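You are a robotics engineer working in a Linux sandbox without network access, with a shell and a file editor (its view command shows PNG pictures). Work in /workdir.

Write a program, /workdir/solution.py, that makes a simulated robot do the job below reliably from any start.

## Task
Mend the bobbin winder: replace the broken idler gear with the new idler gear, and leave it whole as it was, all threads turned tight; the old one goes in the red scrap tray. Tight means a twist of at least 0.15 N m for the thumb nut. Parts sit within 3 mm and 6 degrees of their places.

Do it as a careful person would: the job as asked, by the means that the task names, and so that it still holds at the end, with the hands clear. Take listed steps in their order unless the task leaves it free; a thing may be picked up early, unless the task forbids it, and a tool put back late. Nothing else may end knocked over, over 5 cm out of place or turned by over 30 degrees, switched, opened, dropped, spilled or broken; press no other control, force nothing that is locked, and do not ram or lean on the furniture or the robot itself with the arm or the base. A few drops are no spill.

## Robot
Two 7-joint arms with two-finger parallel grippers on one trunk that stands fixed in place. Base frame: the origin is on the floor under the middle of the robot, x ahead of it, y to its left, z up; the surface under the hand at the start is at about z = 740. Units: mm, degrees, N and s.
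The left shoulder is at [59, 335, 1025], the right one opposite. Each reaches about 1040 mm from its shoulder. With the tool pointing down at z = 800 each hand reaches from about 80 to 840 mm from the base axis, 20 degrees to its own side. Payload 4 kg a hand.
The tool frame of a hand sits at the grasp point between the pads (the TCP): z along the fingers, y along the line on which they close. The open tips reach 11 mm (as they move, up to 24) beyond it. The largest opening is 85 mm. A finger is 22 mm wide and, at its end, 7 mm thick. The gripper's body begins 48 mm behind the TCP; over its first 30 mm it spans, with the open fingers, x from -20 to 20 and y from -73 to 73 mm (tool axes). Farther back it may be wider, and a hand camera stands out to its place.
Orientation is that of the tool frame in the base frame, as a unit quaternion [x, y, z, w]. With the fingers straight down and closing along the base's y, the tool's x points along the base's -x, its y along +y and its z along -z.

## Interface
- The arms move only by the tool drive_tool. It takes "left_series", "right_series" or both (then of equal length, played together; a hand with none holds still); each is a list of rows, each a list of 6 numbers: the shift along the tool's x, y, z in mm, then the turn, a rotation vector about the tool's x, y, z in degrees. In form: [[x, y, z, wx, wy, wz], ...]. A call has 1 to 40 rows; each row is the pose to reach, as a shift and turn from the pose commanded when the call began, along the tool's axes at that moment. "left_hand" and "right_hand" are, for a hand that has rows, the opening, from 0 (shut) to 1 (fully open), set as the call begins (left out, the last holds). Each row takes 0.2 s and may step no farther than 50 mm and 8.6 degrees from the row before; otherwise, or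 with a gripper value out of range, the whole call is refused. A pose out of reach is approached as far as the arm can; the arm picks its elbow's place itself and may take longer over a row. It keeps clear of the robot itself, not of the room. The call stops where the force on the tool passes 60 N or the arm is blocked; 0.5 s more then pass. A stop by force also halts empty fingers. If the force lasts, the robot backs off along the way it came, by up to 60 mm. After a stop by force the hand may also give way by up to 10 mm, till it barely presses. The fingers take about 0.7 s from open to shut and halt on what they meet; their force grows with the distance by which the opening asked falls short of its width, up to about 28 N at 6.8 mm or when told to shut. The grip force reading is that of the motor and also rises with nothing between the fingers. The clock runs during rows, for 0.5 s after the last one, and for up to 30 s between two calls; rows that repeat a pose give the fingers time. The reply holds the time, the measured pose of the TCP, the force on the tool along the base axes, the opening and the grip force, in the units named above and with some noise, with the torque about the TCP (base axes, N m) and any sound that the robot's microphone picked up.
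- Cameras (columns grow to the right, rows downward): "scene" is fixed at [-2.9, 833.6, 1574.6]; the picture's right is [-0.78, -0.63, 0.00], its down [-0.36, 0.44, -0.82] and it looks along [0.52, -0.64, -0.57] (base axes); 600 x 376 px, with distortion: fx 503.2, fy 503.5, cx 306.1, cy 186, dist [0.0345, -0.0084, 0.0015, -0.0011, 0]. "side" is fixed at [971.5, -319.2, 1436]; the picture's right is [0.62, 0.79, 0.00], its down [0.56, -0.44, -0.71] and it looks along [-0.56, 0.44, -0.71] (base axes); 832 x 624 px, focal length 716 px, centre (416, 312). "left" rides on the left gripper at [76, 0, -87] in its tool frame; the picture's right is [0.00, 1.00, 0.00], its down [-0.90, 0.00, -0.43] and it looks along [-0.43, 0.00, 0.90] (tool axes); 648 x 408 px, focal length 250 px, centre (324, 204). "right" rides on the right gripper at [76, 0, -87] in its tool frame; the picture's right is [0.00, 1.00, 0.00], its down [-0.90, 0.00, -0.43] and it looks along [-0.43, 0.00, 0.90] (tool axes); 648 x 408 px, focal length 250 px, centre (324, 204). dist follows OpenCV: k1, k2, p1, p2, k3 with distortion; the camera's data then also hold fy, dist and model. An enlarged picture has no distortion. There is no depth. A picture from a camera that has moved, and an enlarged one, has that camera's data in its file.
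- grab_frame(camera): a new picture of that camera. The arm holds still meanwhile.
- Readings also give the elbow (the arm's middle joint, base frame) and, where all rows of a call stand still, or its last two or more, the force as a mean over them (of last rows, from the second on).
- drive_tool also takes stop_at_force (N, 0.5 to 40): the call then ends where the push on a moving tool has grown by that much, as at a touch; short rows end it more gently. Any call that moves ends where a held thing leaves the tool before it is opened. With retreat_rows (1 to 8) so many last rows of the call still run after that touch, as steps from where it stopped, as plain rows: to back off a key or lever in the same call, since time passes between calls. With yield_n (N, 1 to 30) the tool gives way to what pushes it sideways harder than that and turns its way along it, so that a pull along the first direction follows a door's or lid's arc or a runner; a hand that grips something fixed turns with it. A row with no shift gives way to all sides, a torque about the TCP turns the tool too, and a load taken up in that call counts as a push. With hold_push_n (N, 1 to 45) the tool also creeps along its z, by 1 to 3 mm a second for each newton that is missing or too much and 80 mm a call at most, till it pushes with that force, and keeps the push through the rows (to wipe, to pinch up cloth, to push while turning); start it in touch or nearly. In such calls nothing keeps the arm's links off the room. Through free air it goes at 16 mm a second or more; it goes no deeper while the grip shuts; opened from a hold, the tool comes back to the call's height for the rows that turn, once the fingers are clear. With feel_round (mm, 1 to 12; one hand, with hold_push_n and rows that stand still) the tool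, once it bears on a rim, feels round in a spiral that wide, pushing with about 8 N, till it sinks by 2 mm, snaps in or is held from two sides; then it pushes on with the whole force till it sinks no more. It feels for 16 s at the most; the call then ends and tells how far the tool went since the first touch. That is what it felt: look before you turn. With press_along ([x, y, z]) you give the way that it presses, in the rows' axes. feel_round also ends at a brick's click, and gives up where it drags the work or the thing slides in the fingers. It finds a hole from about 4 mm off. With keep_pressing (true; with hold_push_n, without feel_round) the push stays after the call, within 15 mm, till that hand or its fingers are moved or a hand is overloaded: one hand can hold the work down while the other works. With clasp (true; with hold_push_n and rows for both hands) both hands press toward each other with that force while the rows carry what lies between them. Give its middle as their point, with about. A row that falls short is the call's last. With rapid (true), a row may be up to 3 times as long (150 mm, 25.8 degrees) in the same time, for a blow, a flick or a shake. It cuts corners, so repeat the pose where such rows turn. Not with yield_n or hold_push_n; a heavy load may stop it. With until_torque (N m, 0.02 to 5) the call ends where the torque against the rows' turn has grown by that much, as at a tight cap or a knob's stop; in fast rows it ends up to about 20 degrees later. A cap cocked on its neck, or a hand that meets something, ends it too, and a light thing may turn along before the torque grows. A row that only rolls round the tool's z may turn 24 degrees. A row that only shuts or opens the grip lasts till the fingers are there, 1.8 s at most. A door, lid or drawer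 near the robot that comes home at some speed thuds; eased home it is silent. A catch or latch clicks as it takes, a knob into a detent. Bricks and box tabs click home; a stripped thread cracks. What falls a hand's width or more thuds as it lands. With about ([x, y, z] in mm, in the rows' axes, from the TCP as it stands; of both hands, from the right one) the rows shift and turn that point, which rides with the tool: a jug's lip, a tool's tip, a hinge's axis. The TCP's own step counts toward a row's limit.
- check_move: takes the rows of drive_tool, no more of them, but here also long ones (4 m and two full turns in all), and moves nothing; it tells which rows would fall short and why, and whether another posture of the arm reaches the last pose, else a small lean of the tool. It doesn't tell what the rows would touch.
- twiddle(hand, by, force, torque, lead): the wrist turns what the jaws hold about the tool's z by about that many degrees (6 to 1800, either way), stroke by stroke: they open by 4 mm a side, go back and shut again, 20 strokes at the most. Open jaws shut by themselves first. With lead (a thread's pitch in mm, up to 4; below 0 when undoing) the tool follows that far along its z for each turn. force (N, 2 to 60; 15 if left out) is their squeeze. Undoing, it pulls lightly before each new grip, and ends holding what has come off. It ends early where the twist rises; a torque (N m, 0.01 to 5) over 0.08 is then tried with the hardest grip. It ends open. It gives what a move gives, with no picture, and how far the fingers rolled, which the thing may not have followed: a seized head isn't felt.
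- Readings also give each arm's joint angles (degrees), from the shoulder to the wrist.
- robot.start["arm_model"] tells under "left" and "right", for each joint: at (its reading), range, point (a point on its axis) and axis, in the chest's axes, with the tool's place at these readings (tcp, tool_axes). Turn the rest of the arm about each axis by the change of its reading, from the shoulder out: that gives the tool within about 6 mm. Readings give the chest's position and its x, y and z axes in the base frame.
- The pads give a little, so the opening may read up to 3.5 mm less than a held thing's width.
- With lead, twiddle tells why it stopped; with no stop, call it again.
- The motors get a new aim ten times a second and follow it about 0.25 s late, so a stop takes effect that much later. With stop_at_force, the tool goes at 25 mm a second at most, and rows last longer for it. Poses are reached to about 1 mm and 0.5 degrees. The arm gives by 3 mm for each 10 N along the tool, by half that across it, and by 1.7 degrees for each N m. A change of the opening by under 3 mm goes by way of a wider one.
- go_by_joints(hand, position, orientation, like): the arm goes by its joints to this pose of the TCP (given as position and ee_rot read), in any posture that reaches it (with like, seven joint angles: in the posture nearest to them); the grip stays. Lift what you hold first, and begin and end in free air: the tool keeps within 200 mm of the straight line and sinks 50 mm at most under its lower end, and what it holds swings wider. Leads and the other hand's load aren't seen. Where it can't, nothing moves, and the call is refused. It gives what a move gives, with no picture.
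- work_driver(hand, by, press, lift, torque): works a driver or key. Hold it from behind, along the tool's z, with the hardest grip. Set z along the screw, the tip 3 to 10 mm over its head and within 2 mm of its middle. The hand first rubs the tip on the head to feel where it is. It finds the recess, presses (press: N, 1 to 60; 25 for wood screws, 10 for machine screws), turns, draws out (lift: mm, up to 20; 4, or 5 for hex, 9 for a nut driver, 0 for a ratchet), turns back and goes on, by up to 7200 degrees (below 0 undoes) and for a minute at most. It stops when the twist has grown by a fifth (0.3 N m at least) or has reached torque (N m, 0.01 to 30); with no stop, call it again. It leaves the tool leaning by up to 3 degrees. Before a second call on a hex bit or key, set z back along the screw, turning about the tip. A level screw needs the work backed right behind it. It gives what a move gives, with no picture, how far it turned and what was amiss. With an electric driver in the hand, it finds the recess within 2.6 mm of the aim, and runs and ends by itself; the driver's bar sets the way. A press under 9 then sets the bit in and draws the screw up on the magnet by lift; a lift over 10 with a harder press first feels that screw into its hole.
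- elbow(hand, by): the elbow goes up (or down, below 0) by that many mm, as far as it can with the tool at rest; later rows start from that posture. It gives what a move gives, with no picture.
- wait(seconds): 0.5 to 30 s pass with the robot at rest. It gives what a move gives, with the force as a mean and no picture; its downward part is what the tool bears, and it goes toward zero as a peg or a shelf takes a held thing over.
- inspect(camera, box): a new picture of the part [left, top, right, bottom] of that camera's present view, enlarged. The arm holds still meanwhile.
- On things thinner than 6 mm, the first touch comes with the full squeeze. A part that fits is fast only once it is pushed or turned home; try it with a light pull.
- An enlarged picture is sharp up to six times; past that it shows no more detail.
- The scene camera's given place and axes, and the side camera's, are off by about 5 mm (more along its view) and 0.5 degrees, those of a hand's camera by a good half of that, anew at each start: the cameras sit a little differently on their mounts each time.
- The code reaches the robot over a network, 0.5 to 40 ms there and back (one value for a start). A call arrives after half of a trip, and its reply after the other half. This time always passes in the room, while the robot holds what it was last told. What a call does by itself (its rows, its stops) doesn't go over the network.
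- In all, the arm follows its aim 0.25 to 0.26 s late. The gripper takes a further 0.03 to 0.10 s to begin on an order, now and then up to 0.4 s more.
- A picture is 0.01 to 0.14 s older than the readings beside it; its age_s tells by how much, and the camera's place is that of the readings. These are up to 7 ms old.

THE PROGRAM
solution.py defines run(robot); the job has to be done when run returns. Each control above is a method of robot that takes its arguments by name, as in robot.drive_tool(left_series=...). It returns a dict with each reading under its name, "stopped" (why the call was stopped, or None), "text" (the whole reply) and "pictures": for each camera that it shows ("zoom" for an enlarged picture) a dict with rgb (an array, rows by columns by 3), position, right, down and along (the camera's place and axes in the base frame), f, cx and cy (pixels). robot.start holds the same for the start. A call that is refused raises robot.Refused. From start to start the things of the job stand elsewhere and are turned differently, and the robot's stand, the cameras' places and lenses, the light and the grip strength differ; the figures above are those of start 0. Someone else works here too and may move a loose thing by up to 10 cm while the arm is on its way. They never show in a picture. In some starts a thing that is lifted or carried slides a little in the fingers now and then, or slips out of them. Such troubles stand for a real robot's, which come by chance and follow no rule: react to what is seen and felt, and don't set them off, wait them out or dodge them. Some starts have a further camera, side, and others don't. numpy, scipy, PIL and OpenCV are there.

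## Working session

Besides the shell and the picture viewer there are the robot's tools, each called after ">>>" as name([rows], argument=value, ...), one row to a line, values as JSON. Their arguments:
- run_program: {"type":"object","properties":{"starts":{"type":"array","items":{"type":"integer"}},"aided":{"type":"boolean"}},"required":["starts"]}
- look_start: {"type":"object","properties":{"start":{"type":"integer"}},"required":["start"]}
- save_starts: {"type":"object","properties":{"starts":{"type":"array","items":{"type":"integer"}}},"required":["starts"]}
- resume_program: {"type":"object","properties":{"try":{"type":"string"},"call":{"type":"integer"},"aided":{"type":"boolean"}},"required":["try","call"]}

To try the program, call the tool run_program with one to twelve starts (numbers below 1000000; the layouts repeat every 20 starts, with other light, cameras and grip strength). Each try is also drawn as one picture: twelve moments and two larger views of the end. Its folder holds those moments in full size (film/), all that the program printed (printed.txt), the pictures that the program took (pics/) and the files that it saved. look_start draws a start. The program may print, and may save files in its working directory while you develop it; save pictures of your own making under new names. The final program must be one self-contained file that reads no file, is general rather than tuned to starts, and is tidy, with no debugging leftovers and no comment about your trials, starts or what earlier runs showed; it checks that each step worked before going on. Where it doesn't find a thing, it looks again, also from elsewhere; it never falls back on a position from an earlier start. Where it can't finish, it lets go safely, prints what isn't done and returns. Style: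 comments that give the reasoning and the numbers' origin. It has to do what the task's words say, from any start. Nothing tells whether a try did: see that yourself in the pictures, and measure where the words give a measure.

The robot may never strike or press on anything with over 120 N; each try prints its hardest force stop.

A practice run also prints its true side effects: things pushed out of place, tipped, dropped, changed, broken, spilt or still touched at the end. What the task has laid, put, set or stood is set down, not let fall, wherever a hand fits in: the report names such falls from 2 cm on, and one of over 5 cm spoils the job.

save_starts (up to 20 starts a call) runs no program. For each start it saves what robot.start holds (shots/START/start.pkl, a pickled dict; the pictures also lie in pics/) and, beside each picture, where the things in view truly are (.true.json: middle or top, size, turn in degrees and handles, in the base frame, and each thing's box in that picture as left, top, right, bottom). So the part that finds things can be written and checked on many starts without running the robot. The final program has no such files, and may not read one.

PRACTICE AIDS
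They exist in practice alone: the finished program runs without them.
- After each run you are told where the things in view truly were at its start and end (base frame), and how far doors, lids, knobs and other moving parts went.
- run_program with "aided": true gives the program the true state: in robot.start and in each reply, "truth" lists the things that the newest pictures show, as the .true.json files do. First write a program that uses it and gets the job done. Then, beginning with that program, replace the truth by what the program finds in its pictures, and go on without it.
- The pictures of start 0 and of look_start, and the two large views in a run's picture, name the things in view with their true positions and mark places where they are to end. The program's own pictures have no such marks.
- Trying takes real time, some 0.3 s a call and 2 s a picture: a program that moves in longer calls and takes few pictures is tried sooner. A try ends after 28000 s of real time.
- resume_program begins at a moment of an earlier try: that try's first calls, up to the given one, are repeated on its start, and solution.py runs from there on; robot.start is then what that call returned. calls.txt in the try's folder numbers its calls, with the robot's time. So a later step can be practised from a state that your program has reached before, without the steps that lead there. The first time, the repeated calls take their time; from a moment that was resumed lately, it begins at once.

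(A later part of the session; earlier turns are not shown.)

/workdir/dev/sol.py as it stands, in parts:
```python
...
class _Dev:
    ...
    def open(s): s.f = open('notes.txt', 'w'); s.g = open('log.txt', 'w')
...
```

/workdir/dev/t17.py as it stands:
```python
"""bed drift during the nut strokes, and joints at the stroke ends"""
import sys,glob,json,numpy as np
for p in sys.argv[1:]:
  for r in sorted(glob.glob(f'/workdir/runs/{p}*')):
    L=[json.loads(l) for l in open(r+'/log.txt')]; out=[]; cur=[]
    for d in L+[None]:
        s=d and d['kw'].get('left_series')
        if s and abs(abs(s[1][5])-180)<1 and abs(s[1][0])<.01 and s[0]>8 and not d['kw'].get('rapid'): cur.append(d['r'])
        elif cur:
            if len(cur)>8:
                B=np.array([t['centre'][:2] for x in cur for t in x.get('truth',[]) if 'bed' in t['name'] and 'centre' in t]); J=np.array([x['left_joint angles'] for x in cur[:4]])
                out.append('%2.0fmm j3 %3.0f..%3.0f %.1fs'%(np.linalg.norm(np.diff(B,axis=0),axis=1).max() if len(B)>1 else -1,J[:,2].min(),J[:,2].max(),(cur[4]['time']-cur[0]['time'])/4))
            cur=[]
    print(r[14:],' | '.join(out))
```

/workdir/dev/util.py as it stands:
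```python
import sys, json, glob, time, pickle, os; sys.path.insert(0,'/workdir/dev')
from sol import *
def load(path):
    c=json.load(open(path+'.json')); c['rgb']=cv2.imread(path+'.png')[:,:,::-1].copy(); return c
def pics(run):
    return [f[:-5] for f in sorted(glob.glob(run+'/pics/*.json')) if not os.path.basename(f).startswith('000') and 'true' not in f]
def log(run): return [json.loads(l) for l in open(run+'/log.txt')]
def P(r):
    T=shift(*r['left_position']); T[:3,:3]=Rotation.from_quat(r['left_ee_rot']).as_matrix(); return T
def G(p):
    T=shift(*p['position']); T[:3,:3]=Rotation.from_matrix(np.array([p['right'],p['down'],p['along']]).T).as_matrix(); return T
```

```bash
cd /workdir; cat src/b_vision.py; cat src/z_dev.py; ls runs | tail -30
```

```text
# ---------------------------------------------------------------- seeing

# The hand camera's nominal place on the tool, from the robot's description.
MOUNT = shift(76.2, 0, -87.5) @ turn(y=-25.5) @ turn(z=90)
# The table's wood, the grey card for the white balance.
WOOD = np.array([215., 184., 147.])
# Weights of red, green and blue by which a solid outdoes what is round it, and the least that
# it scores by them. With the tint 'any', a step of either sign in any colour counts as an edge.
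TINTS = {'teal': (np.array([-1., 1., 0.]), 6), 'dark': (np.full(3, -1 / 3), -125)}
# How far (mm and degrees, one sigma) a fit may shift and turn a thing that lies still.
RESTING = (10, 10, 0, 0, 0, 10)
# From far off its height is left a little free, since the camera's is known to 3 mm only.
FAR_OFF = (10, 10, 1, 0, 0, 10)
LYING, TUMBLED = (3, 3, .3, 1, 1, 8), (3, 3, 3, 8, 8, 8)
FIXED = (0,) * 6


class View:
    """One picture of the hand camera, and what the hand hid in it."""

    def __init__(self, picture, camera, opening):
        self.camera = camera
        self.image = cv2.GaussianBlur((picture['rgb'] * camera.gains).astype(np.float32), (0, 0), .7)
        self.size = np.array(self.image.shape[1::-1])
        axes = np.array([picture['right'], picture['down'], picture['along']]).T
        self.given = shift(*picture['position'])
        self.given[:3, :3] = Rotation.from_matrix(axes).as_matrix()
        self.tool = self.given @ inv(MOUNT)
        self.hand = hand_shape(round(opening))
        self.opening, self.raw = opening, picture  #DEV
        # cx and cy count from the picture's corner, array indices from the first pixel's middle.
        self.f, self.centre = picture['f'], np.array([picture['cx'], picture['cy']]) - .5
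        self.fields = {}

    @property
    def pose(self):
        return self.given @ self.camera.error

    def project(self, points):
        """Pixels of points, and the mm that a pixel covers at each."""
        seen = apply(inv(self.pose), points)
        scale = np.maximum(seen[..., 2], 1.) / self.f
        return self.centre + seen[..., :2] / scale[..., None], scale

    def sample(self, image, pixels):
        pixels = pixels.astype(np.float32)
        return cv2.remap(image, pixels[..., 0], pixels[..., 1], cv2.INTER_LINEAR)

    def shows(self, points, others):
        """Which points are in the picture and not behind the hand or one of the others."""
        pixels, _ = self.project(points)
        shown = ((pixels > 4) & (pixels < self.size - 5)).all(1)
        for shape, pose in [(self.hand, self.tool), *others]:
            shown[shown] = ~self.hidden(shape, pose, points[shown], .5)
        return shown

    def hidden(self, shape, pose, points, grown):
        back = inv(pose)
        eye, points = apply(back, self.pose[:3, 3]), apply(back, points)
        rays = (points - eye) / norm(points - eye, axis=1, keepdims=True)
        near = norm(np.cross(rays, shape.middle - eye), axis=1) < shape.radius + 1
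        hidden = np.zeros(len(points), bool)
        if near.any():
            hidden[near] = np.any([solid.hides(eye, points[near], grown) for solid in shape.solids], 0)
        return hidden

    def outline(self, shape, pose, others):
        """Points on the shape's visible edges, their outward normals in the picture, their tints."""
        loops, eye = [], apply(inv(pose), self.pose[:3, 3])
        for solid in shape.solids:
            if solid.tint:
                corners = apply(pose, solid.showing(eye))
                hull = cv2.convexHull(self.project(corners)[0].astype(np.float32), returnPoints=False)
                loops.append((corners[hull[:, 0]], solid.tint))
        loops += [(apply(pose, rim), 'any') for rim, facing in shape.rims if facing * (eye[2] - rim[0, 2]) > 0]
        points, normals, tints = [np.zeros((0, 3))], [np.zeros((0, 2))], []
        for corners, tint in loops:
            corners = np.vstack([corners, corners[:1]])
            sides = np.diff(self.project(corners)[0], axis=0)
            run = np.r_[0, np.cumsum(norm(sides, axis=1))]
            # A sample every 4 pixels, 300 on a loop at the most.
            at = np.linspace(0, run[-1], int(np.clip(run[-1] / 4, 8, 300)) + 2)[1:-1]
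            along = sides[np.searchsorted(run, at) - 1]
            points.append(np.transpose([np.interp(at, run, axis) for axis in corners.T]))
            normals.append(along[:, ::-1] * [1, -1] / norm(along, axis=1, keepdims=True))
            tints += [tint] * len(at)
        points, normals, tints = np.vstack(points), np.vstack(normals), np.array(tints)
        keep = self.shows(points, others)
        keep[keep] = ~self.hidden(shape, pose, points[keep], -.4)
        return points[keep], normals[keep], tints[keep]

    def edges(self, points, normals, tints, reach):
        """How far out along each normal the likeliest edge lies (mm; nan if there is none)."""
        pixels, scale = self.project(points)
        reach = max(reach / np.median(scale), 1.5)
        steps = span(reach + 3, .5)
        lines = pixels[:, None] + steps[:, None] * normals[:, None]
        across = normals[:, None, ::-1] * [1, -1]
        colours = sum(self.sample(self.image, lines + k * across) for k in (-1.5, 0, 1.5)) / 3
        change, inside, steps = colours[:, 2:-6] - colours[:, 6:-2], colours[:, :-10], steps[5:-5]
        strength = norm(change, axis=2) / math.sqrt(3)
        tinted = np.ones((len(points), len(steps)), bool)
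        for name, (weights, least) in TINTS.items():
            strength[tints == name] = change[tints == name] @ weights
            tinted[tints == name] = inside[tints == name] @ weights > least
        before, here, after = strength[:, :-2], strength[:, 1:-1], strength[:, 2:]
        # Under 4 levels a step is grain. A near weak edge may beat a far strong one.
        merit = np.sqrt(np.abs(here)) * np.exp(-.5 * (steps / reach) ** 2)
        merit *= (here >= before) & (here > after) & (here > 4) & tinted
        best = np.arange(len(merit)), merit.argmax(1)
        bend = np.minimum(before[best] - 2 * here[best] + after[best], -1e-6)
        offset = steps[best[1]] + .25 * (before[best] - after[best]) / bend
        return np.where(merit[best] > 0, offset * scale, np.nan)

    def directions(self, blur):
        """Cosine and sine of twice the edges' direction, fading to 0 where there is no edge."""
        if blur not in self.fields:
            smooth = cv2.GaussianBlur(self.image, (0, 0), blur)
            down, right = np.gradient(smooth * blur, axis=(0, 1))
            xx, yy, xy = (right * right).sum(2), (down * down).sum(2), (right * down).sum(2)
            self.fields[blur] = np.dstack([xx - yy, 2 * xy]) / (xx + yy + 60)[..., None]
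        return self.fields[blur]

    def covered(self, bodies, border=2):
        """The pixels of some (pose, solid), and a border round them."""
        mask = np.zeros(self.image.shape[:2], np.uint8)
        for pose, solid in bodies:
            pixels = np.clip(self.project(apply(pose, solid.points))[0], -9999, 9999)
            hull = cv2.convexHull(pixels.round().astype(np.int32))
            cv2.fillConvexPoly(mask, hull, 1)
            cv2.polylines(mask, [hull], True, 1, 2 * border + 1)
        return mask > 0

    def colour(self, name):
        """The pixels of a colour class, by hue (degrees), saturation and brightness; the hand's left out."""
        hue, strong, bright = cv2.split(cv2.cvtColor(self.image, cv2.COLOR_RGB2HSV))
        bright = bright / np.percentile(bright, 70)
        mask = {'teal': (hue > 150) & (hue < 200) & (strong > .25) & (bright > .2),
                'blue': (hue > 200) & (hue < 250) & (strong > .22) & (bright > .2),
                'red': (abs(wrap(hue)) < 14) & (strong > .48) & (bright > .2),
                'brown': (hue > 13) & (hue < 27) & (strong > .25) & (bright > .15) & (bright < .75),
                'orange': (hue > 24) & (hue < 56) & (strong > .55) & (bright > .2),
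                'pale': (strong < .16) & (bright > .6),
                'dark': (strong < .25) & (bright < .55)}[name]
        # Where two colours blur into each other there is a thin line of a third.
        mask = cv2.morphologyEx(mask.astype(np.uint8), cv2.MORPH_OPEN, np.ones((3, 3), np.uint8)) > 0
        return mask & ~self.covered([(self.tool, solid) for solid in self.hand.solids])


def vote(views, shape, pose, shifts, others, blur, patches=()):
    """The shift of a pose that lays most of its outline along edges, and how well it does.

    The blur (mm) bridges the gap between one shift and the next. Patches are pictures, one for each
    view, of what a mm2 of the shape gains or loses by covering a place.
    """
    merit = np.zeros(len(shifts))
    for view in views:
        points, normals, _ = view.outline(shape, pose, others)
        if len(points) >= 12:
            every = len(points) // 150 + 1
            points, (across, down) = points[::every], normals[::every].T
            pixels, scale = view.project(points + shifts[:, None])
            field = view.sample(view.directions(max(1, round(blur / scale[0].mean()))), pixels)
            merit += (field[..., 0] * (across ** 2 - down ** 2) + field[..., 1] * 2 * across * down).mean(1)
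    for view, patch in zip(views, patches):
        middle = apply(pose, shape.middle)
        (here, scale), (there, scales) = view.project(middle), view.project(middle + shifts)
        every = max(1, round(3 / scale))
        inside = np.argwhere(view.covered([(pose, solid) for solid in shape.solids], 0)[::every, ::every])[:, ::-1]
        if len(inside):
            pixels = there[:, None] + (inside * every - here) * (scale / scales)[:, None, None]
            merit += view.sample(patch, pixels).sum(1) * (every * scale) ** 2
    return merit.max(), shift(*shifts[merit.argmax()]) @ pose


def refine(views, shape, start, freedom, others, axes=np.eye(3), mount=FIXED, reaches=(1.5, 1.5, 1., .6, .4)):
    """Fit a pose to the edges by least squares, with the camera's mount if that is free.

    Returns the pose and the share of its outline that lies on an edge in the worst view.
    """
    camera, error = views[0].camera, views[0].camera.error
    pose, change = start, np.zeros(12)
    prior = np.diag(np.maximum(np.r_[freedom, mount], 1e-4) ** -2.)
    for reach in reaches:
        slopes, gaps, pixel, shares = [], [], [], []
        for view in views:
            points, normals, tints = view.outline(shape, pose, others)
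            if len(points) < 12:
                return start, 0.
            gap, scale = view.edges(points, normals, tints, reach), view.project(points)[1]
            shares.append(np.mean(np.abs(gap) < np.maximum(.35, .8 * scale)))
            seen = apply(inv(view.pose), points)
            pull = np.c_[normals, -(normals * seen[:, :2]).sum(1) / seen[:, 2]]
            world = pull @ view.pose[:3, :3].T
            slope = np.c_[world @ axes, np.radians(np.cross(points - pose[:3, 3], world) @ axes),
                          -pull, -np.radians(np.cross(seen, pull))]
            found = np.isfinite(gap)
            slopes.append(slope[found])
            gaps.append(gap[found])
            pixel.append(scale[found])
        slopes, gaps, pixel = np.vstack(slopes), np.concatenate(gaps), np.concatenate(pixel)
        step = np.zeros(12)
        for _ in range(4):
            # Neighbouring samples err alike, so each counts as good to 0.5 mm only.
            stray = (gaps - slopes @ step) / np.maximum(reach / 3, .4 * pixel)
            weighted = slopes.T / ((1 + stray ** 2) * np.maximum(.5, pixel) ** 2)
            step = np.linalg.solve(weighted @ slopes + prior, weighted @ gaps - prior @ change)
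        change += step
        pose = moved_to(turn(*axes @ change[3:6]) @ start, start[:3, 3] + axes @ change[:3])
        if any(mount):
            camera.error = error @ as_pose(change[6:])
    return pose, min(shares)


def locate(view, shape, guesses, shifts, freedom, others, axes=np.eye(3)):
    """The best fit of a shape near the guessed poses (the likeliest first), and its share of edges."""
    blur = .6 * norm(shifts[1] - shifts[0])
    votes = sorted((vote([view], shape, guess, shifts, others, blur) for guess in guesses), key=lambda v: -v[0])
    starts = [guesses[0]] + [pose for _, pose in votes[:3]]
    fits = [refine([view], shape, pose, freedom, others, axes) for pose in starts]
    best = max(fits, key=lambda fit: fit[1])
    DEV.fit(view, shape, guesses, shifts, freedom, others, axes, best)  #DEV
    return best


class Camera:
    """The left hand's camera, with the error of its mount and its white balance."""

    def __init__(self, robot, arm):
        self.robot, self.arm = robot, arm
        self.error, self.gains = np.eye(4), np.ones(3)
        # The wood fills most of the upper half of the first picture; the hand is in the lower.
        self.wide = View(robot.start['pictures']['left'], self, 85)

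    def balance(self):
        rgb = self.robot.grab_frame(camera='left')['pictures']['left']['rgb']
        rows, columns = rgb.shape[:2]
        wood = np.median(rgb[rows // 5:rows // 2, columns // 6:-columns // 6].reshape(-1, 3), axis=0)
        self.gains = WOOD / np.maximum(wood, 1)

    def look(self, points=None):
        """A new picture: the whole view, or enlarged round some points."""
        if points is None:
            picture = self.robot.grab_frame(camera='left')['pictures']['left']
        else:
            self.wide.given = self.arm.pose @ MOUNT
            pixels, size = self.wide.project(points)[0], self.wide.size
            low, high = np.clip(pixels.min(0), 0, size), np.clip(pixels.max(0), 0, size)
            # Enlarging more than six times shows nothing new.
            half = size / 2 * np.clip(((high - low) / size).max(), 1 / 6, 1)
            middle = np.clip((low + high) / 2, half, size - half)
            box = [int(round(side)) for side in (*(middle - half), *(middle + half))]
            picture = self.robot.inspect(camera='left', box=box)['pictures']['zoom']
        view = View(picture, self, self.arm.opening)
        DEV.shot(view)  #DEV
        self.arm.believe(view.tool)
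        return view


import json as _json, pickle as _pickle, time as _time
def tilt(pose): return math.degrees(math.acos(np.clip(pose[2, 2], -1, 1)))
class _Dev:
    def __init__(s): s.f = None; s.n = 0; s.k = 0; s.nfit = 0; s.t = 0; s.last = {}; s.fits = []
    def open(s): s.f = open('notes.txt', 'w'); s.g = open('log.txt', 'w')
    def note(s, *a):
        if s.f:
            print(s.n, s.t, *[np.round(x, 2).tolist() if isinstance(x, (np.ndarray, float, np.floating)) else x for x in a], file=s.f); s.f.flush()
    def err(s, arm):
        if not arm.reply['stopped'] and apart(arm.aim, arm.pose) > 2.8: s.note('      aim error', (arm.pose - arm.aim)[:3, 3])
    def shot(s, view): view.k = s.k
    def name(s, shape): return next((k for k, v in globals().items() if v is shape), 'BED+' if shape.solids[0] is BED.solids[0] else 'TRAY+')
    def pose(s, T): return '(%.1f %.1f %.1f | %.1f t%.1f)' % (*T[:3, 3], heading(T), tilt(T))
    def draw(s, view, shape, pose, others):
        im = np.clip(view.image[:, :, ::-1], 0, 255).astype(np.uint8).copy()
        P, n, t = view.outline(shape, pose, others)
        if len(P):
            g = view.edges(P, n, t, .4); uv, sc = view.project(P)
            for p, ok in zip(uv, np.abs(g) < np.maximum(.35, .8 * sc)):
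                cv2.circle(im, tuple(np.round(p * 16).astype(int).tolist()), 16, (0, 255, 0) if ok else (0, 0, 255), -1, cv2.LINE_AA, 4)
        return im
    def fit(s, view, shape, guesses, shifts, freedom, others, axes, best):
        s.lastfit = (view, shape, best[0], others)
        if not s.f: return
        s.nfit += 1; d = best[0][:3, 3] - guesses[0][:3, 3]
        s.note('   fit', s.nfit, s.name(shape), 'pic', view.k, s.pose(best[0]), 'score %.2f' % best[1], 'd', axes.T @ d)
        im = s.draw(view, shape, best[0], others); cv2.putText(im, '%d %s %.2f' % (s.nfit, s.name(shape), best[1]), (4, 400), 0, .6, (255, 0, 255), 2)
        cv2.imwrite('fit%03d.jpg' % s.nfit, im, [cv2.IMWRITE_JPEG_QUALITY, 80])
        s.fits.append(dict(k=view.k, opening=view.opening if hasattr(view, 'opening') else None, error=view.camera.error, gains=view.camera.gains, shape=s.name(shape), riders=[x.points for x in shape.solids if x not in BED.solids + TRAY.solids] if '+' in s.name(shape) else None, guesses=guesses, shifts=shifts.astype(np.float16), freedom=freedom, others=[(s.name(a), b) for a, b in others], axes=axes, best=best))
    def state(s, B, part, views, **more):
        T = [t for t in s.last.get('truth', []) if 'centre' in t]
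        return dict(index=B.things.index(part), name=part.name, truth=T, poses=[t.pose for t in B.things], astray=[t.astray for t in B.things], carriers=[B.things.index(t.carrier) if t.carrier in B.things else None for t in B.things], table=B.table, error=B.camera.error, gains=B.camera.gains, leaflet=cv2.imencode('.png', np.clip(B.leaflet, 0, 255).astype(np.uint8))[1], views=[dict(v.raw, rgb=cv2.imencode('.png', np.ascontiguousarray(v.raw['rgb']))[1], opening=v.opening) for v in views], **more)
    def marks(s, B, part, views, near, places):
        if not s.f: return
        s.nh = getattr(s, 'nh', 0) + 1
        s.note('   marks', s.nh, part.name, len(views), [np.round(p).tolist() for p in places[:4]]); s.truth(part.name.split()[-1])
        _pickle.dump(s.state(B, part, views, near=near), open('marks%02d.pkl' % s.nh, 'wb'))
    def tumbled(s, B, part, views, place, fits):
        if not s.f: return
        s.nt = getattr(s, 'nt', 0) + 1
        s.note('   tumbled', s.nt, part.name, [(round(float(q), 2), round(tilt(p))) for p, q in fits[:5]], apply(fits[0][0], part.shape.middle) if fits else None); s.truth(part.name.split()[-1])
        _pickle.dump(s.state(B, part, views, place=place), open('tumbled%02d.pkl' % s.nt, 'wb'))
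        if fits: cv2.imwrite('tumbled%02d.jpg' % s.nt, np.hstack([s.draw(v, part.shape, fits[0][0], B.others(part))[:, 100:-100] for v in views]))
    def close(s): _pickle.dump(s.fits, open('fits.pkl', 'wb'))
    def truth(s, *names):
        s.note('      truth', [(t['name'], t['centre'], t['yaw'], t['tilt'], t['foot_top_z']) for t in s.last.get('truth', []) if 'centre' in t and any(n in t['name'] for n in names)])
    def wrap(s, robot):
        s.open()
        class R:
            start = robot.start; Refused = robot.Refused
            def __getattr__(_, name):
                fn = getattr(robot, name)
                def call(**kw):
                    r = fn(**kw); s.n += 1; s.t = r.get('time', s.t); s.last = r
                    if name in ('inspect', 'grab_frame'): s.k += 1
                    d = {k: v for k, v in r.items() if k not in ('pictures', 'arm_model')}
                    s.g.write(_json.dumps({'n': s.n, 'call': name, 'kw': {k: (v if 'series' not in k else [len(v), v[-1]]) for k, v in kw.items()}, 'r': d}, default=lambda o: np.asarray(o).tolist()) + '\n'); s.g.flush()
                    if name not in ('inspect', 'grab_frame'):
                        ex = [l[:160] for l in r['text'].split('\n') if l and not l.startswith(('left_', 'right_', 'chest', 'time', 'left joints', 'right joints'))]
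                        if ex: s.note('      >', name, ex, 'F', r.get('left_contact_force'), 'o', r.get('left_opening'))
                    return r
                return call
        return R()
DEV = _Dev()
018_start150
018_start151
018_start152
018_start153
018_start154
018_start156
018_start157
018_start158
019_start107
019_start109
019_start123
019_start136
020_start160
020_start161
020_start162
020_start163
020_start164
021_start160
022_start161
022_start162
022_start163
022_start164
023_start165
023_start166
023_start167
023_start168
023_start169
023_start170
024_start166
025_start166
```

```bash
cd /workdir; cat dev/x11.py; cat runs/025_start166/printed.txt | head -60; python3 dev/t17.py 019 023; grep -n "undo\|screw\|confirm" runs/019_start107/notes.txt | head -40 | cut -c1-200
```

```text
def run(robot):
    robot = DEV.wrap(robot)
    job = Job(robot); arm = job.arm
    job.right.unwind(RIGHT_REST, RIGHT_JOINTS); arm.unwind(OVERVIEW, OVERVIEW_JOINTS)
    place = np.array([443., 4., 900.]); easy = arm.easy_yaw(place)
    arm.follow([downward(place, easy - 150)] * 3, step=45, swing=20, rapid=True)
    for way in (1, -1):
        for off in range(-150 * way, 151 * way, 15 * way):
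            goal = downward(place, easy + off)
            arm.reply = robot.drive_tool(left_series=[[0, 0, 0, 0, 0, -15 * way * (off != -150 * way)]])
            print(off, arm.reply['time'], arm.read('joint angles').round().astype(int).tolist(), (arm.pose - goal)[:3, 3].round(1).tolist())
-150 6.7 [19, 40, -37, 86, 26, 63, 143] [-1.6, -3.0, 0.8]
-135 7.6 [25, 37, -26, 86, 17, 61, 135] [-1.0, -2.4, 1.4]
-120 8.3 [32, 35, -14, 87, 9, 59, 127] [-0.8, -1.7, 1.2]
-105 9.1 [39, 34, -2, 87, 1, 59, 119] [-0.1, -0.6, 1.5]
-90 9.8 [46, 34, 10, 88, -7, 59, 110] [-0.8, -1.5, 0.9]
-75 10.5 [54, 35, 22, 88, -14, 60, 102] [-0.8, -1.2, 1.1]
-60 11.4 [61, 36, 33, 88, -22, 62, 92] [-0.5, -1.7, 1.0]
-45 12.3 [67, 39, 45, 89, -30, 64, 84] [-0.2, -1.3, 0.0]
-30 13.1 [70, 41, 50, 89, -33, 66, 72] [-0.6, -1.1, -0.4]
-15 13.9 [72, 43, 56, 89, -38, 69, 61] [0.0, -1.2, -0.3]
0 14.7 [74, 45, 61, 89, -42, 71, 49] [-0.1, -0.8, 0.4]
15 15.5 [76, 48, 67, 89, -45, 74, 37] [0.0, -0.7, 0.8]
30 16.2 [78, 50, 72, 89, -49, 76, 24] [-0.6, -0.7, 0.5]
45 17.0 [79, 53, 76, 89, -52, 79, 12] [0.2, -0.3, 0.4]
60 17.8 [80, 59, 86, 89, -59, 87, 2] [-0.1, -0.4, -0.4]
75 18.5 [81, 62, 90, 89, -62, 90, -12] [0.3, -0.1, 0.9]
90 19.3 [81, 65, 93, 89, -65, 93, -26] [-0.1, -0.5, 0.6]
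105 20.1 [81, 67, 96, 89, -67, 96, -39] [0.0, -0.2, 0.4]
120 20.9 [80, 70, 100, 89, -70, 100, -53] [-0.2, -0.6, 0.7]
135 21.7 [80, 72, 103, 89, -72, 102, -67] [0.8, -0.5, 0.5]
150 22.5 [80, 74, 106, 89, -74, 105, -81] [0.3, -0.9, 0.4]
150 23.2 [80, 74, 106, 89, -74, 105, -81] [0.3, -0.8, 0.2]
135 24.0 [80, 68, 98, 89, -68, 98, -68] [-0.2, -1.2, 0.7]
120 24.8 [80, 62, 89, 89, -62, 90, -56] [0.5, -0.6, 0.4]
105 25.5 [80, 56, 80, 89, -55, 82, -46] [-0.6, -1.1, 0.4]
90 26.2 [77, 50, 70, 89, -48, 76, -36] [-0.1, -0.2, 0.3]
75 27.0 [74, 45, 60, 89, -40, 70, -27] [0.0, -0.6, 1.2]
60 27.7 [69, 40, 49, 89, -32, 66, -18] [0.0, -1.1, 1.0]
45 28.4 [63, 37, 37, 88, -24, 63, -10] [0.1, -0.8, 1.6]
30 29.2 [56, 35, 25, 88, -16, 60, -1] [-0.1, -0.1, 0.7]
15 30.1 [49, 34, 14, 88, -9, 59, 7] [0.1, -1.0, 1.1]
0 30.9 [42, 34, 2, 87, -1, 59, 16] [-0.8, -1.1, 1.2]
-15 31.9 [34, 35, -10, 87, 6, 59, 24] [-1.3, -1.1, 0.0]
-30 32.6 [27, 36, -21, 87, 14, 60, 33] [-0.3, -0.9, 0.3]
-45 33.4 [21, 38, -33, 87, 23, 62, 41] [-1.0, -1.2, 1.2]
-60 34.1 [15, 42, -44, 86, 31, 65, 50] [-0.3, -0.7, 0.9]
-75 34.8 [10, 46, -55, 86, 40, 69, 58] [-0.2, -0.3, 1.5]
-90 35.6 [8, 49, -61, 86, 44, 71, 70] [-0.2, -0.8, 0.3]
-105 36.3 [5, 54, -71, 86, 52, 77, 80] [0.4, -0.2, 0.5]
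-120 37.1 [4, 60, -80, 86, 59, 84, 90] [0.0, 0.3, 0.6]
-135 37.8 [3, 66, -89, 86, 66, 91, 100] [-0.2, -0.2, 0.2]
-150 38.6 [4, 69, -93, 86, 69, 94, 114] [0.0, -0.2, 0.6]
019_start107  0mm j3 -68.. 60 3.2s |  1mm j3 -59.. 69 3.1s |  1mm j3 -63.. 66 3.3s |  1mm j3 -68.. 60 3.2s
019_start109  1mm j3 -70.. 58 3.1s |  0mm j3 -63.. 64 3.5s |  0mm j3 -60.. 68 3.2s |  0mm j3 -62.. 65 3.3s
019_start123  1mm j3 -75.. 52 3.4s |  0mm j3 -68.. 61 3.4s |  1mm j3 -62.. 66 3.1s |  1mm j3 -56.. 73 3.4s
019_start136  1mm j3 -55.. 74 3.6s |  1mm j3 -67.. 61 3.4s |  1mm j3 -61.. 68 3.2s |  1mm j3 -70.. 58 3.2s
023_start165  0mm j3 -110..-40 3.8s |  0mm j3 -58.. 72 3.5s |  0mm j3 -64.. 65 3.0s |  0mm j3 -59.. 70 3.3s
023_start166  1mm j3 -61.. 68 3.3s | 21mm j3 -67.. 62 3.2s
023_start167  0mm j3 -64.. 64 3.5s |  1mm j3 -67.. 61 3.3s |  1mm j3 -71.. 57 3.3s |  0mm j3 -54.. 74 3.3s
023_start168  0mm j3 -70.. 58 3.1s |  1mm j3 -66.. 62 3.4s |  1mm j3 -66.. 62 3.3s |  1mm j3 -56.. 73 3.1s
023_start169  0mm j3 -61.. 68 3.3s |  1mm j3 -66.. 61 3.6s |  1mm j3 -66.. 63 3.0s |  0mm j3 -66.. 61 3.9s
023_start170  0mm j3 -63.. 65 3.2s |  1mm j3 -62.. 67 3.2s |  1mm j3 -65.. 64 3.4s |  1mm j3 -67.. 61 3.4s
59:41 69.0    undo 0 [594.2, 271.9, 825.8] [-0.9, 0.8, 0.1] 22.1
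60:43 75.2    undo 1 [594.0, 271.7, 826.2] [-3.5, 0.8, 0.4] 21.7
61:45 82.0    undo 2 [594.4, 272.0, 827.0] [-3.2, 2.3, 3.3] 22.0
62:47 88.8    undo 3 [594.3, 272.3, 825.9] [-1.2, 2.2, 0.0] 21.9
63:49 95.0    undo 4 [594.6, 273.1, 826.4] [-1.1, 2.6, 0.9] 22.2
64:51 101.5    undo 5 [594.3, 272.7, 825.7] [0.4, 3.5, 0.2] 21.7
65:53 107.6    undo 6 [594.4, 272.9, 826.5] [1.1, 2.3, 1.1] 22.0
66:55 114.1    undo 7 [594.2, 272.3, 826.6] [-2.3, 3.1, 1.1] 22.0
67:57 120.2    undo 8 [594.3, 272.6, 825.7] [-0.1, 3.1, 0.6] 22.1
68:59 126.6    undo 9 [594.4, 272.2, 826.2] [0.6, 3.8, 0.0] 22.0
69:61 132.7    undo 10 [594.3, 272.2, 826.9] [-5.1, 3.6, 0.4] 21.9
70:63 139.4    undo 11 [594.2, 271.8, 826.1] [-0.9, 2.1, 0.4] 21.9
71:65 145.5    undo 12 [594.5, 272.0, 826.2] [-0.9, 2.8, 0.9] 22.3
95:80 169.9    undo 0 [508.1, 146.7, 825.8] [-0.8, 1.2, 0.3] 24.0
96:82 176.1    undo 1 [506.9, 146.0, 824.9] [-1.5, 2.3, -0.2] 24.0
97:84 182.3    undo 2 [507.5, 145.6, 825.5] [-2.1, 1.1, 0.3] 24.2
98:86 188.5    undo 3 [507.1, 145.6, 825.5] [-2.8, 0.5, 0.6] 24.1
99:88 195.0    undo 4 [507.0, 145.1, 825.6] [-2.8, -0.7, 0.5] 23.8
100:90 201.3    undo 5 [507.2, 145.6, 826.5] [-2.8, -2.2, 1.3] 24.0
101:92 208.4    undo 6 [507.6, 146.6, 826.0] [1.3, 1.9, 0.9] 23.8
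102:94 214.6    undo 7 [507.0, 145.6, 826.5] [-1.2, -0.7, 1.9] 24.0
103:96 220.7    undo 8 [507.4, 146.0, 826.1] [-0.3, 2.4, -0.1] 24.0
104:98 226.7    undo 9 [506.8, 146.2, 825.7] [-0.5, 2.1, 0.4] 24.2
105:100 232.9    undo 10 [506.9, 146.4, 826.1] [-4.0, 1.0, 1.8] 24.1
106:102 239.1    undo 11 [507.2, 145.8, 826.8] [-3.2, 2.4, 0.4] 24.2
107:104 245.4    undo 12 [507.1, 145.4, 827.3] [-5.4, 1.2, 0.1] 24.1
290:227 432.5    screw 0 [593.2, 270.9, 825.3] [-0.8, -3.0, -0.4] [0.01, -0.06, 0.01] 24.1
292:229 438.9    screw 1 [592.8, 271.0, 824.5] [-1.4, -3.2, 0.4] [0.0, -0.13, 0.0] 24.2
294:231 445.7    screw 2 [593.2, 271.9, 825.2] [-2.8, -1.5, -0.2] [0.06, -0.12, 0.01] 23.9
296:233 451.9    screw 3 [593.0, 271.4, 825.7] [-3.0, 1.3, 1.8] [0.07, -0.06, -0.01] 24.2
298:235 458.5    screw 4 [592.5, 271.6, 823.7] [-3.1, -2.4, 0.4] [-0.06, -0.08, -0.02] 24.0
300:237 466.2    screw 5 [592.3, 271.4, 824.9] [-3.5, -0.8, -0.5] [-0.01, -0.08, 0.04] 24.0
302:239 473.3    screw 6 [592.5, 271.9, 824.6] [-2.2, -1.1, 0.1] [0.05, -0.04, 0.03] 24.1
304:241 479.9    screw 7 [592.3, 271.7, 825.2] [-4.6, 0.3, 0.3] [0.02, 0.0, 0.04] 24.2
306:243 486.8    screw 8 [592.5, 271.7, 824.4] [-5.9, -1.0, 0.4] [0.05, 0.04, 0.02] 23.5
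308:245 493.7    screw 9 [592.6, 272.0, 824.6] [-5.4, -0.5, 1.5] [-0.01, 0.01, 0.03] 23.6
310:247 500.2    screw 10 [592.6, 272.2, 824.6] [-2.7, -0.5, 0.5] [0.0, -0.06, 0.01] 23.6
312:249 509.6    screw 11 [592.6, 272.3, 823.8] [-2.3, -2.1, 2.5] [0.04, 0.03, 0.15] 23.2
315:251 515.0    screw 12 [592.7, 272.2, 825.0] [0.0, 0.2, 0.4] [-0.05, -0.04, 0.02] 22.9
319:256 521.0    confirm stopped in row 4 (left hand): the torque grew by the amount asked; the commanded pose is now the measured one -2.62 [0.01, 0.08, -0.23]
```

```bash
cd /workdir; cat dev/ev.py | head -40; grep -h "fit .* BED" runs/019*/notes.txt runs/02[0-3]*/notes.txt | sed 's/.*score \([0-9.]*\).*/\1/' | sort -n | awk '{a[int($1*20)/20]++} END{for(k in a) print k, a[k]}' | sort -n; grep -n "fit .* BED" runs/023_start166/notes.txt | cut -c1-160; grep -n "fit .* BED\|mounted\|TROUBLE" runs/023_start168/notes.txt | tail -22| cut -c1-160
```

```text
"""unexpected moves in aided runs: things that moved while not in the fingers, or moved in the fingers"""
import sys; sys.path.insert(0,'/workdir/dev')
from util import *
for run in sorted(glob.glob(f'/workdir/runs/{sys.argv[1]}*')):
    print('==',run.split('/')[-1]); last={}; M=None; grip=False
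    for d in log(run):
        r=d['r']; M0,g0=M,grip
        if 'left_position' in r: M=P(r); grip=r['left_grasp_force']>10 and r['left_opening']>5
        names=[t['name'] for t in r.get('truth',[])]
        for t in r.get('truth',[]):
            if 'centre' not in t or names.count(t['name'])>1: continue
            c=np.array(t['centre'],float); loc=apply(inv(M),c) if M is not None else None
            if t['name'] in last:
                c0,loc0,n0,gg,t0=last[t['name']]
                held=gg and loc0 is not None and norm(loc0)<50
                if held and grip and d['n']-n0<3:
                    if norm(loc-loc0)>2 and 'hold_push_n' not in d['kw']: print(' ',d['n'],r.get('time'),'IN HAND',t['name'],(loc-loc0).round(1),'tilt',t0['tilt'],t['tilt'])
                elif norm(c-c0)>4 and not (grip and norm(loc)<50) and t['name'] not in ('drive gear','spindle gear'): print(' ',n0,d['n'],r.get('time'),'DROP' if held else 'MOVED',t['name'],c0,c,'yaw',t0['yaw'],t['yaw'],'tilt',t0['tilt'],t['tilt'],'tcp',M[:3,3].round())
            last[t['name']]=(c,loc,d['n'],grip,t)
0.5 3
0.55 4
0.6 3
0.65 5
0.7 2
0.75 13
0.8 19
0.85 31
0.9 38
0.95 121
1 5
5:5 3.8    fit 1 BED+ pic 3 (446.9 79.0 741.0 | 88.1 t0.0) score 0.69 d [28.19, 5.27, 1.03]
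31:23 27.2    fit 8 BED+ pic 14 (446.0 79.5 740.3 | -91.9 t0.0) score 0.87 d [0.06, 0.04, -0.0]
62:40 51.1    fit 14 BED+ pic 20 (446.4 79.3 740.3 | -91.9 t0.0) score 0.88 d [0.43, -0.12, -0.0]
169:128 254.2    fit 23 BED+ pic 41 (444.8 79.3 740.3 | -91.5 t0.0) score 0.85 d [-1.62, 0.01, -0.0]
194:161 353.6    fit 25 BED+ pic 43 (456.0 87.5 740.3 | -83.9 t0.0) score 0.51 d [11.24, 8.14, 0.0]
340:272 562.5 TROUBLE the thumb nut has left the fingers
379:300 616.3 TROUBLE the thumb nut was laid down for a better grip
410:323 665.3    fit 60 BED+ pic 96 (500.5 20.6 739.8 | -123.4 t0.0) score 0.96 d [0.09, 0.29, -0.0]
418:329 671.5    fit 62 BED+ pic 98 (500.5 20.8 739.8 | -123.4 t0.0) score 0.91 d [-0.02, 0.18, -0.0]
420:330 671.5   mounted thumb nut 5.93 (-76.7 0.1 59.9 | -0.8 t0.0)
424:332 672.8    fit 64 BED+ pic 100 (500.5 20.5 739.8 | -123.4 t0.0) score 0.85 d [0.03, -0.25, -0.0]
459:369 774.2    fit 66 BED+ pic 102 (502.5 24.0 739.8 | -123.4 t0.0) score 0.91 d [2.0, 3.46, 0.0]
461:370 774.2   mounted thumb nut 5.05 (-76.7 0.5 59.0 | -0.1 t0.0)
463:370 774.2 TROUBLE a thumb nut isn't tight yet
468:375 791.8    fit 68 BED+ pic 104 (501.1 21.8 739.8 | -123.4 t0.0) score 0.86 d [-1.39, -2.15, -0.0]
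479:390 808.1    fit 70 BED+ pic 106 (501.2 21.8 739.8 | -123.4 t0.0) score 0.87 d [0.11, -0.05, -0.0]
481:391 808.1   mounted thumb nut 0.56 (-77.0 0.1 54.6 | 0.2 t0.0)
497:402 821.8 TROUBLE the thumb nut has left the fingers
528:426 865.8    fit 76 BED+ pic 118 (500.6 21.7 739.8 | -123.4 t0.0) score 0.97 d [-0.62, -0.11, -0.0]
536:434 873.5    fit 78 BED+ pic 120 (500.5 21.8 739.8 | -123.6 t0.0) score 0.97 d [-0.1, 0.07, -0.0]
538:435 873.5   mounted thumb nut 6.12 (74.9 0.0 60.1 | 0.4 t0.0)
542:437 874.9    fit 80 BED+ pic 122 (500.4 21.6 739.8 | -123.6 t0.0) score 0.94 d [-0.12, -0.15, -0.0]
577:470 968.1    fit 82 BED+ pic 124 (500.1 21.9 739.8 | -123.6 t0.0) score 0.84 d [-0.33, 0.3, 0.0]
579:471 968.1   mounted thumb nut -0.01 (75.0 0.2 54.0 | -0.5 t0.0)
593:479 980.8    fit 86 BED+ pic 128 (500.4 22.1 739.8 | -123.8 t0.0) score 0.97 d [0.35, 0.23, -0.0]
602:485 988.7    fit 88 BED+ pic 130 (500.6 21.9 739.8 | -123.8 t0.0) score 0.92 d [0.2, -0.28, -0.0]
604:486 988.7   mounted crank -0.72 (-34.8 0.1 55.3 | -1.2 t0.0)
```

```bash
cd /workdir; sed -n 452,470p runs/023_start168/notes.txt | cut -c1-260; python3 - <<'E'
import json
L=[json.loads(l) for l in open('runs/023_start168/log.txt')]
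for d in L[362:376]:
    r=d['r']; print(d['n'],d['call'],d['kw'],r.get('time'),r.get('left_position'),r.get('left_opening'),[ (t['centre'],t['yaw']) for t in r.get('truth',[]) if 'bed' in t['name']])
E
grep -H "fit .* BED" runs/019*/notes.txt runs/02[0-3]*/notes.txt | awk '{for(i=1;i<=NF;i++) if($i=="score" && $(i+1)<0.76) print}' | cut -c1-170
```

```text
363 767.0       > drive_tool ['stopped in row 4 (left hand): the torque grew by the amount asked; the commanded pose is now the measured one'] F [-0.5, -0.1, -0.5] o 23.2
363 767.0    screw 12 [543.4, 85.1, 824.9] [-0.5, -0.1, -0.5] [-0.18, -0.06, -0.03] 23.2
363 767.0       truth [('thumb nut', [543.0, 85.0, 802.0], -155.0, 0, [794.0, 810.0]), ('thumb nut', [420.0, -102.0, 748.0], 55.0, 0, [740.0, 756.0])]
365 770.1    settled 1 [-0.1, 0.39, 0.02, -0.15, 0.05, 0.04]
367 772.4       > drive_tool ['stopped in row 4 (left hand): the torque grew by the amount asked; the commanded pose is now the measured one'] F [0.1, 0.2, -0.4] o 21.9
367 772.4    confirm stopped in row 4 (left hand): the torque grew by the amount asked; the commanded pose is now the measured one -2.48 [-0.12, 0.07, -0.15]
367 772.4       truth [('bobbin winder bed', [501.0, 21.0, 773.0], -124.0, 0, [740.0, 806.0]), ('thumb nut', [543.0, 85.0, 802.0], -154.0, 0, [794.0, 810.0]), ('thumb nut', [420.0, -102.0, 748.0], 55.0, 0, [740.0, 756.0])]
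369 774.2    fit 66 BED+ pic 102 (502.5 24.0 739.8 | -123.4 t0.0) score 0.91 d [2.0, 3.46, 0.0]
370 774.2    fit 67 NUT pic 103 (545.1 87.8 798.8 | -123.5 t0.0) score 0.64 d [0.24, -0.49, 5.05]
370 774.2   mounted thumb nut 5.05 (-76.7 0.5 59.0 | -0.1 t0.0)
370 774.2       truth [('bobbin winder bed', [501.0, 21.0, 773.0], -124.0, 0, [740.0, 806.0]), ('thumb nut', [543.0, 85.0, 802.0], -154.0, 0, [794.0, 810.0]), ('thumb nut', [420.0, -102.0, 748.0], 55.0, 0, [740.0, 756.0])]
370 774.2 TROUBLE a thumb nut isn't tight yet
370 774.2       truth [('thumb nut', [543.0, 85.0, 802.0], -154.0, 0, [794.0, 810.0]), ('thumb nut', [420.0, -102.0, 748.0], 55.0, 0, [740.0, 756.0])]
371 776.9   travel (400.0 130.0 1110.0 | -131.4 t180.0) 6 top 1110.0
373 788.8 unwound left [400.0, 130.2, 1110.2] [2.7, 14.3, -36.7, 81.1, 8.5, 87.5, 141.2]
373 788.8   travel (544.9 88.3 870.0 | 146.6 t180.0) 8 top 1080.08
375 791.8    fit 68 BED+ pic 104 (501.1 21.8 739.8 | -123.4 t0.0) score 0.86 d [-1.39, -2.15, -0.0]
376 791.8    fit 69 NUT pic 105 (543.5 86.0 793.6 | -124.3 t0.0) score 0.80 d [-0.05, -0.17, -0.18]
379 795.9    settled 2 [-0.03, -0.54, -0.39, -0.04, 0.25, 0.16]
363 drive_tool {'until_torque': 0.27, 'left_series': [27, [0.0, 0.0, 0.8, 0.0, 0.0, 180.0]], 'left_hand': 0.0} 767.0 [543.4, 85.1, 824.9] 23.2 [([501.0, 21.0, 773.0], -124.0)]
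364 drive_tool {'rapid': True, 'left_series': [4, [-0.9055445187329951, 0.0642014414145251, -0.17870095441446665, 0.15284971986515422, -0.05483634724579258, -11.12018950921977]], 'left_hand': 0.36470588235294116} 769.3 [543.0, 83.7, 824.8] 30.9 [([501.0, 21.0, 773.0], -124.0)]
365 drive_tool {'left_series': [1, [0.2716054747959902, -0.4326479829886125, -0.17472313471012058, 0.19071479526886462, -0.06842081717584601, 0.02428757944918968]]} 770.1 [542.5, 84.8, 825.1] 30.9 [([501.0, 21.0, 773.0], -124.0)]
366 drive_tool {'left_series': [2, [0.0, 0.0, 0.0, 0.0, 0.0, 0.0]], 'left_hand': 0.0} 771.2 [542.7, 84.3, 825.6] 22.4 [([501.0, 21.0, 773.0], -124.0)]
367 drive_tool {'until_torque': 0.2025, 'left_series': [21, [0.0, 0.0, 0.0, 0.0, 0.0, 60.0]], 'left_hand': 0.0} 772.4 [542.8, 84.6, 825.6] 21.9 [([501.0, 21.0, 773.0], -124.0)]
368 drive_tool {'left_series': [5, [0.03665863039037731, -0.08223422492960708, -44.99990992965513, 5.812642515533923e-18, -1.2938895438934148e-17, -1.3075012988372128e-14]], 'left_hand': 0.3764705882352941} 774.2 [542.7, 84.4, 871.8] 32.4 [([501.0, 21.0, 773.0], -124.0)]
369 inspect {'camera': 'left', 'box': [142, 136, 501, 362]} None None None [([501.0, 21.0, 773.0], -124.0)]
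370 inspect {'camera': 'left', 'box': [265, 164, 374, 232]} None None None [([501.0, 21.0, 773.0], -124.0)]
371 drive_tool {'left_series': [8, [0.02858512954287562, -0.06393117541500715, -59.9999299384325, -8.043846921997013e-19, -7.228616548860209e-18, 7.488127493728643e-16]], 'left_hand': 0.48705882352941177} 776.9 [543.6, 84.5, 930.7] 41.1 [([501.0, 21.0, 773.0], -124.0)]
372 drive_tool {'rapid': True, 'left_series': [8, [-61.519109676164476, -137.02629237499858, -179.06261528500897, -0.10450318994718931, -0.04714693092090322, -0.28819169736303496]]} 779.0 [398.5, 127.9, 1110.2] 41.1 [([501.0, 21.0, 773.0], -124.0)]
373 go_by_joints {'hand': 'left', 'position': [400.0, 130.0, 1110.0], 'like': [3, 14, -37, 82, 9, 87, 140], 'orientation': [0.0, 1.0, 0.0, 6.123233995736766e-17]} 788.8 [400.0, 130.2, 1110.2] 41.1 [([501.0, 21.0, 773.0], -124.0)]
374 drive_tool {'rapid': True, 'left_series': [10, [-145.48448769259585, -42.83695406382205, 239.59455936611994, 0.23478774305082434, 0.24946194893302753, -146.83037359824618]], 'left_hand': 0.3764705882352941} 791.8 [546.3, 87.5, 871.0] 32.7 [([501.0, 21.0, 773.0], -124.0)]
375 inspect {'camera': 'left', 'box': [283, 87, 564, 264]} None None None [([501.0, 21.0, 773.0], -124.0)]
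376 inspect {'camera': 'left', 'box': [270, 172, 378, 240]} None None None [([501.0, 21.0, 773.0], -124.0)]
runs/019_start107/notes.txt:5 17.8    fit 1 BED+ pic 3 (554.2 208.8 738.8 | 55.9 t0.0) score 0.55 d [16.27, 8.95, -1.21]
runs/019_start123/notes.txt:5 3.9    fit 1 BED+ pic 3 (466.0 69.5 742.8 | 82.8 t0.0) score 0.75 d [27.61, 2.43, 2.82]
runs/019_start136/notes.txt:5 6.0    fit 1 BED+ pic 3 (482.1 191.7 744.0 | 82.4 t0.0) score 0.73 d [5.65, 6.07, 3.97]
runs/019_start136/notes.txt:297 597.7    fit 67 BED+ pic 73 (480.1 197.9 740.6 | -97.5 t0.0) score 0.59 d [-0.01, -0.43, 0.0]
runs/020_start160/notes.txt:353 676.3    fit 54 BED+ pic 120 (548.7 115.6 740.6 | -105.7 t0.0) score 0.54 d [0.54, 0.16, -0.0]
runs/020_start163/notes.txt:5 4.1    fit 1 BED+ pic 3 (464.7 67.5 740.4 | 83.0 t0.0) score 0.61 d [27.11, 2.82, 0.45]
runs/020_start163/notes.txt:23 27.6    fit 8 BED+ pic 14 (465.6 70.0 740.2 | -97.1 t0.0) score 0.65 d [-0.17, 0.15, -0.0]
runs/020_start163/notes.txt:40 57.2    fit 11 BED+ pic 17 (465.5 69.9 740.2 | -97.2 t0.0) score 0.72 d [-0.11, -0.03, -0.0]
runs/022_start163/notes.txt:5 4.1    fit 1 BED+ pic 3 (464.8 67.5 740.2 | 83.0 t0.0) score 0.62 d [27.77, 3.85, 0.21]
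runs/022_start163/notes.txt:23 27.6    fit 8 BED+ pic 14 (465.3 69.9 740.2 | -97.1 t0.0) score 0.67 d [-0.5, 0.13, -0.0]
runs/022_start163/notes.txt:40 57.1    fit 11 BED+ pic 17 (465.6 69.9 740.2 | -97.1 t0.0) score 0.64 d [0.27, 0.01, -0.0]
runs/022_start163/notes.txt:157 299.7    fit 25 BED+ pic 55 (465.3 70.0 740.2 | -97.1 t0.0) score 0.66 d [-0.33, 0.05, -0.0]
runs/022_start163/notes.txt:167 311.7    fit 27 BED+ pic 57 (465.3 70.2 740.2 | -97.1 t0.0) score 0.59 d [0.05, 0.18, -0.0]
runs/022_start163/notes.txt:170 313.6    fit 29 BED+ pic 59 (465.3 69.8 740.2 | -97.1 t0.0) score 0.69 d [-0.02, -0.4, -0.0]
runs/023_start166/notes.txt:5 3.8    fit 1 BED+ pic 3 (446.9 79.0 741.0 | 88.1 t0.0) score 0.69 d [28.19, 5.27, 1.03]
runs/023_start166/notes.txt:161 353.6    fit 25 BED+ pic 43 (456.0 87.5 740.3 | -83.9 t0.0) score 0.51 d [11.24, 8.14, 0.0]
runs/023_start167/notes.txt:5 19.0    fit 1 BED+ pic 3 (551.1 212.2 742.8 | 56.0 t0.0) score 0.53 d [13.1, 9.69, 2.78]
runs/023_start168/notes.txt:5 4.7    fit 1 BED+ pic 3 (500.2 18.0 741.0 | 57.1 t0.0) score 0.75 d [16.13, -3.93, 0.97]
runs/023_start170/notes.txt:5 5.7    fit 1 BED+ pic 3 (456.4 139.4 742.7 | 88.7 t0.0) score 0.59 d [27.84, 6.46, 2.71]
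```

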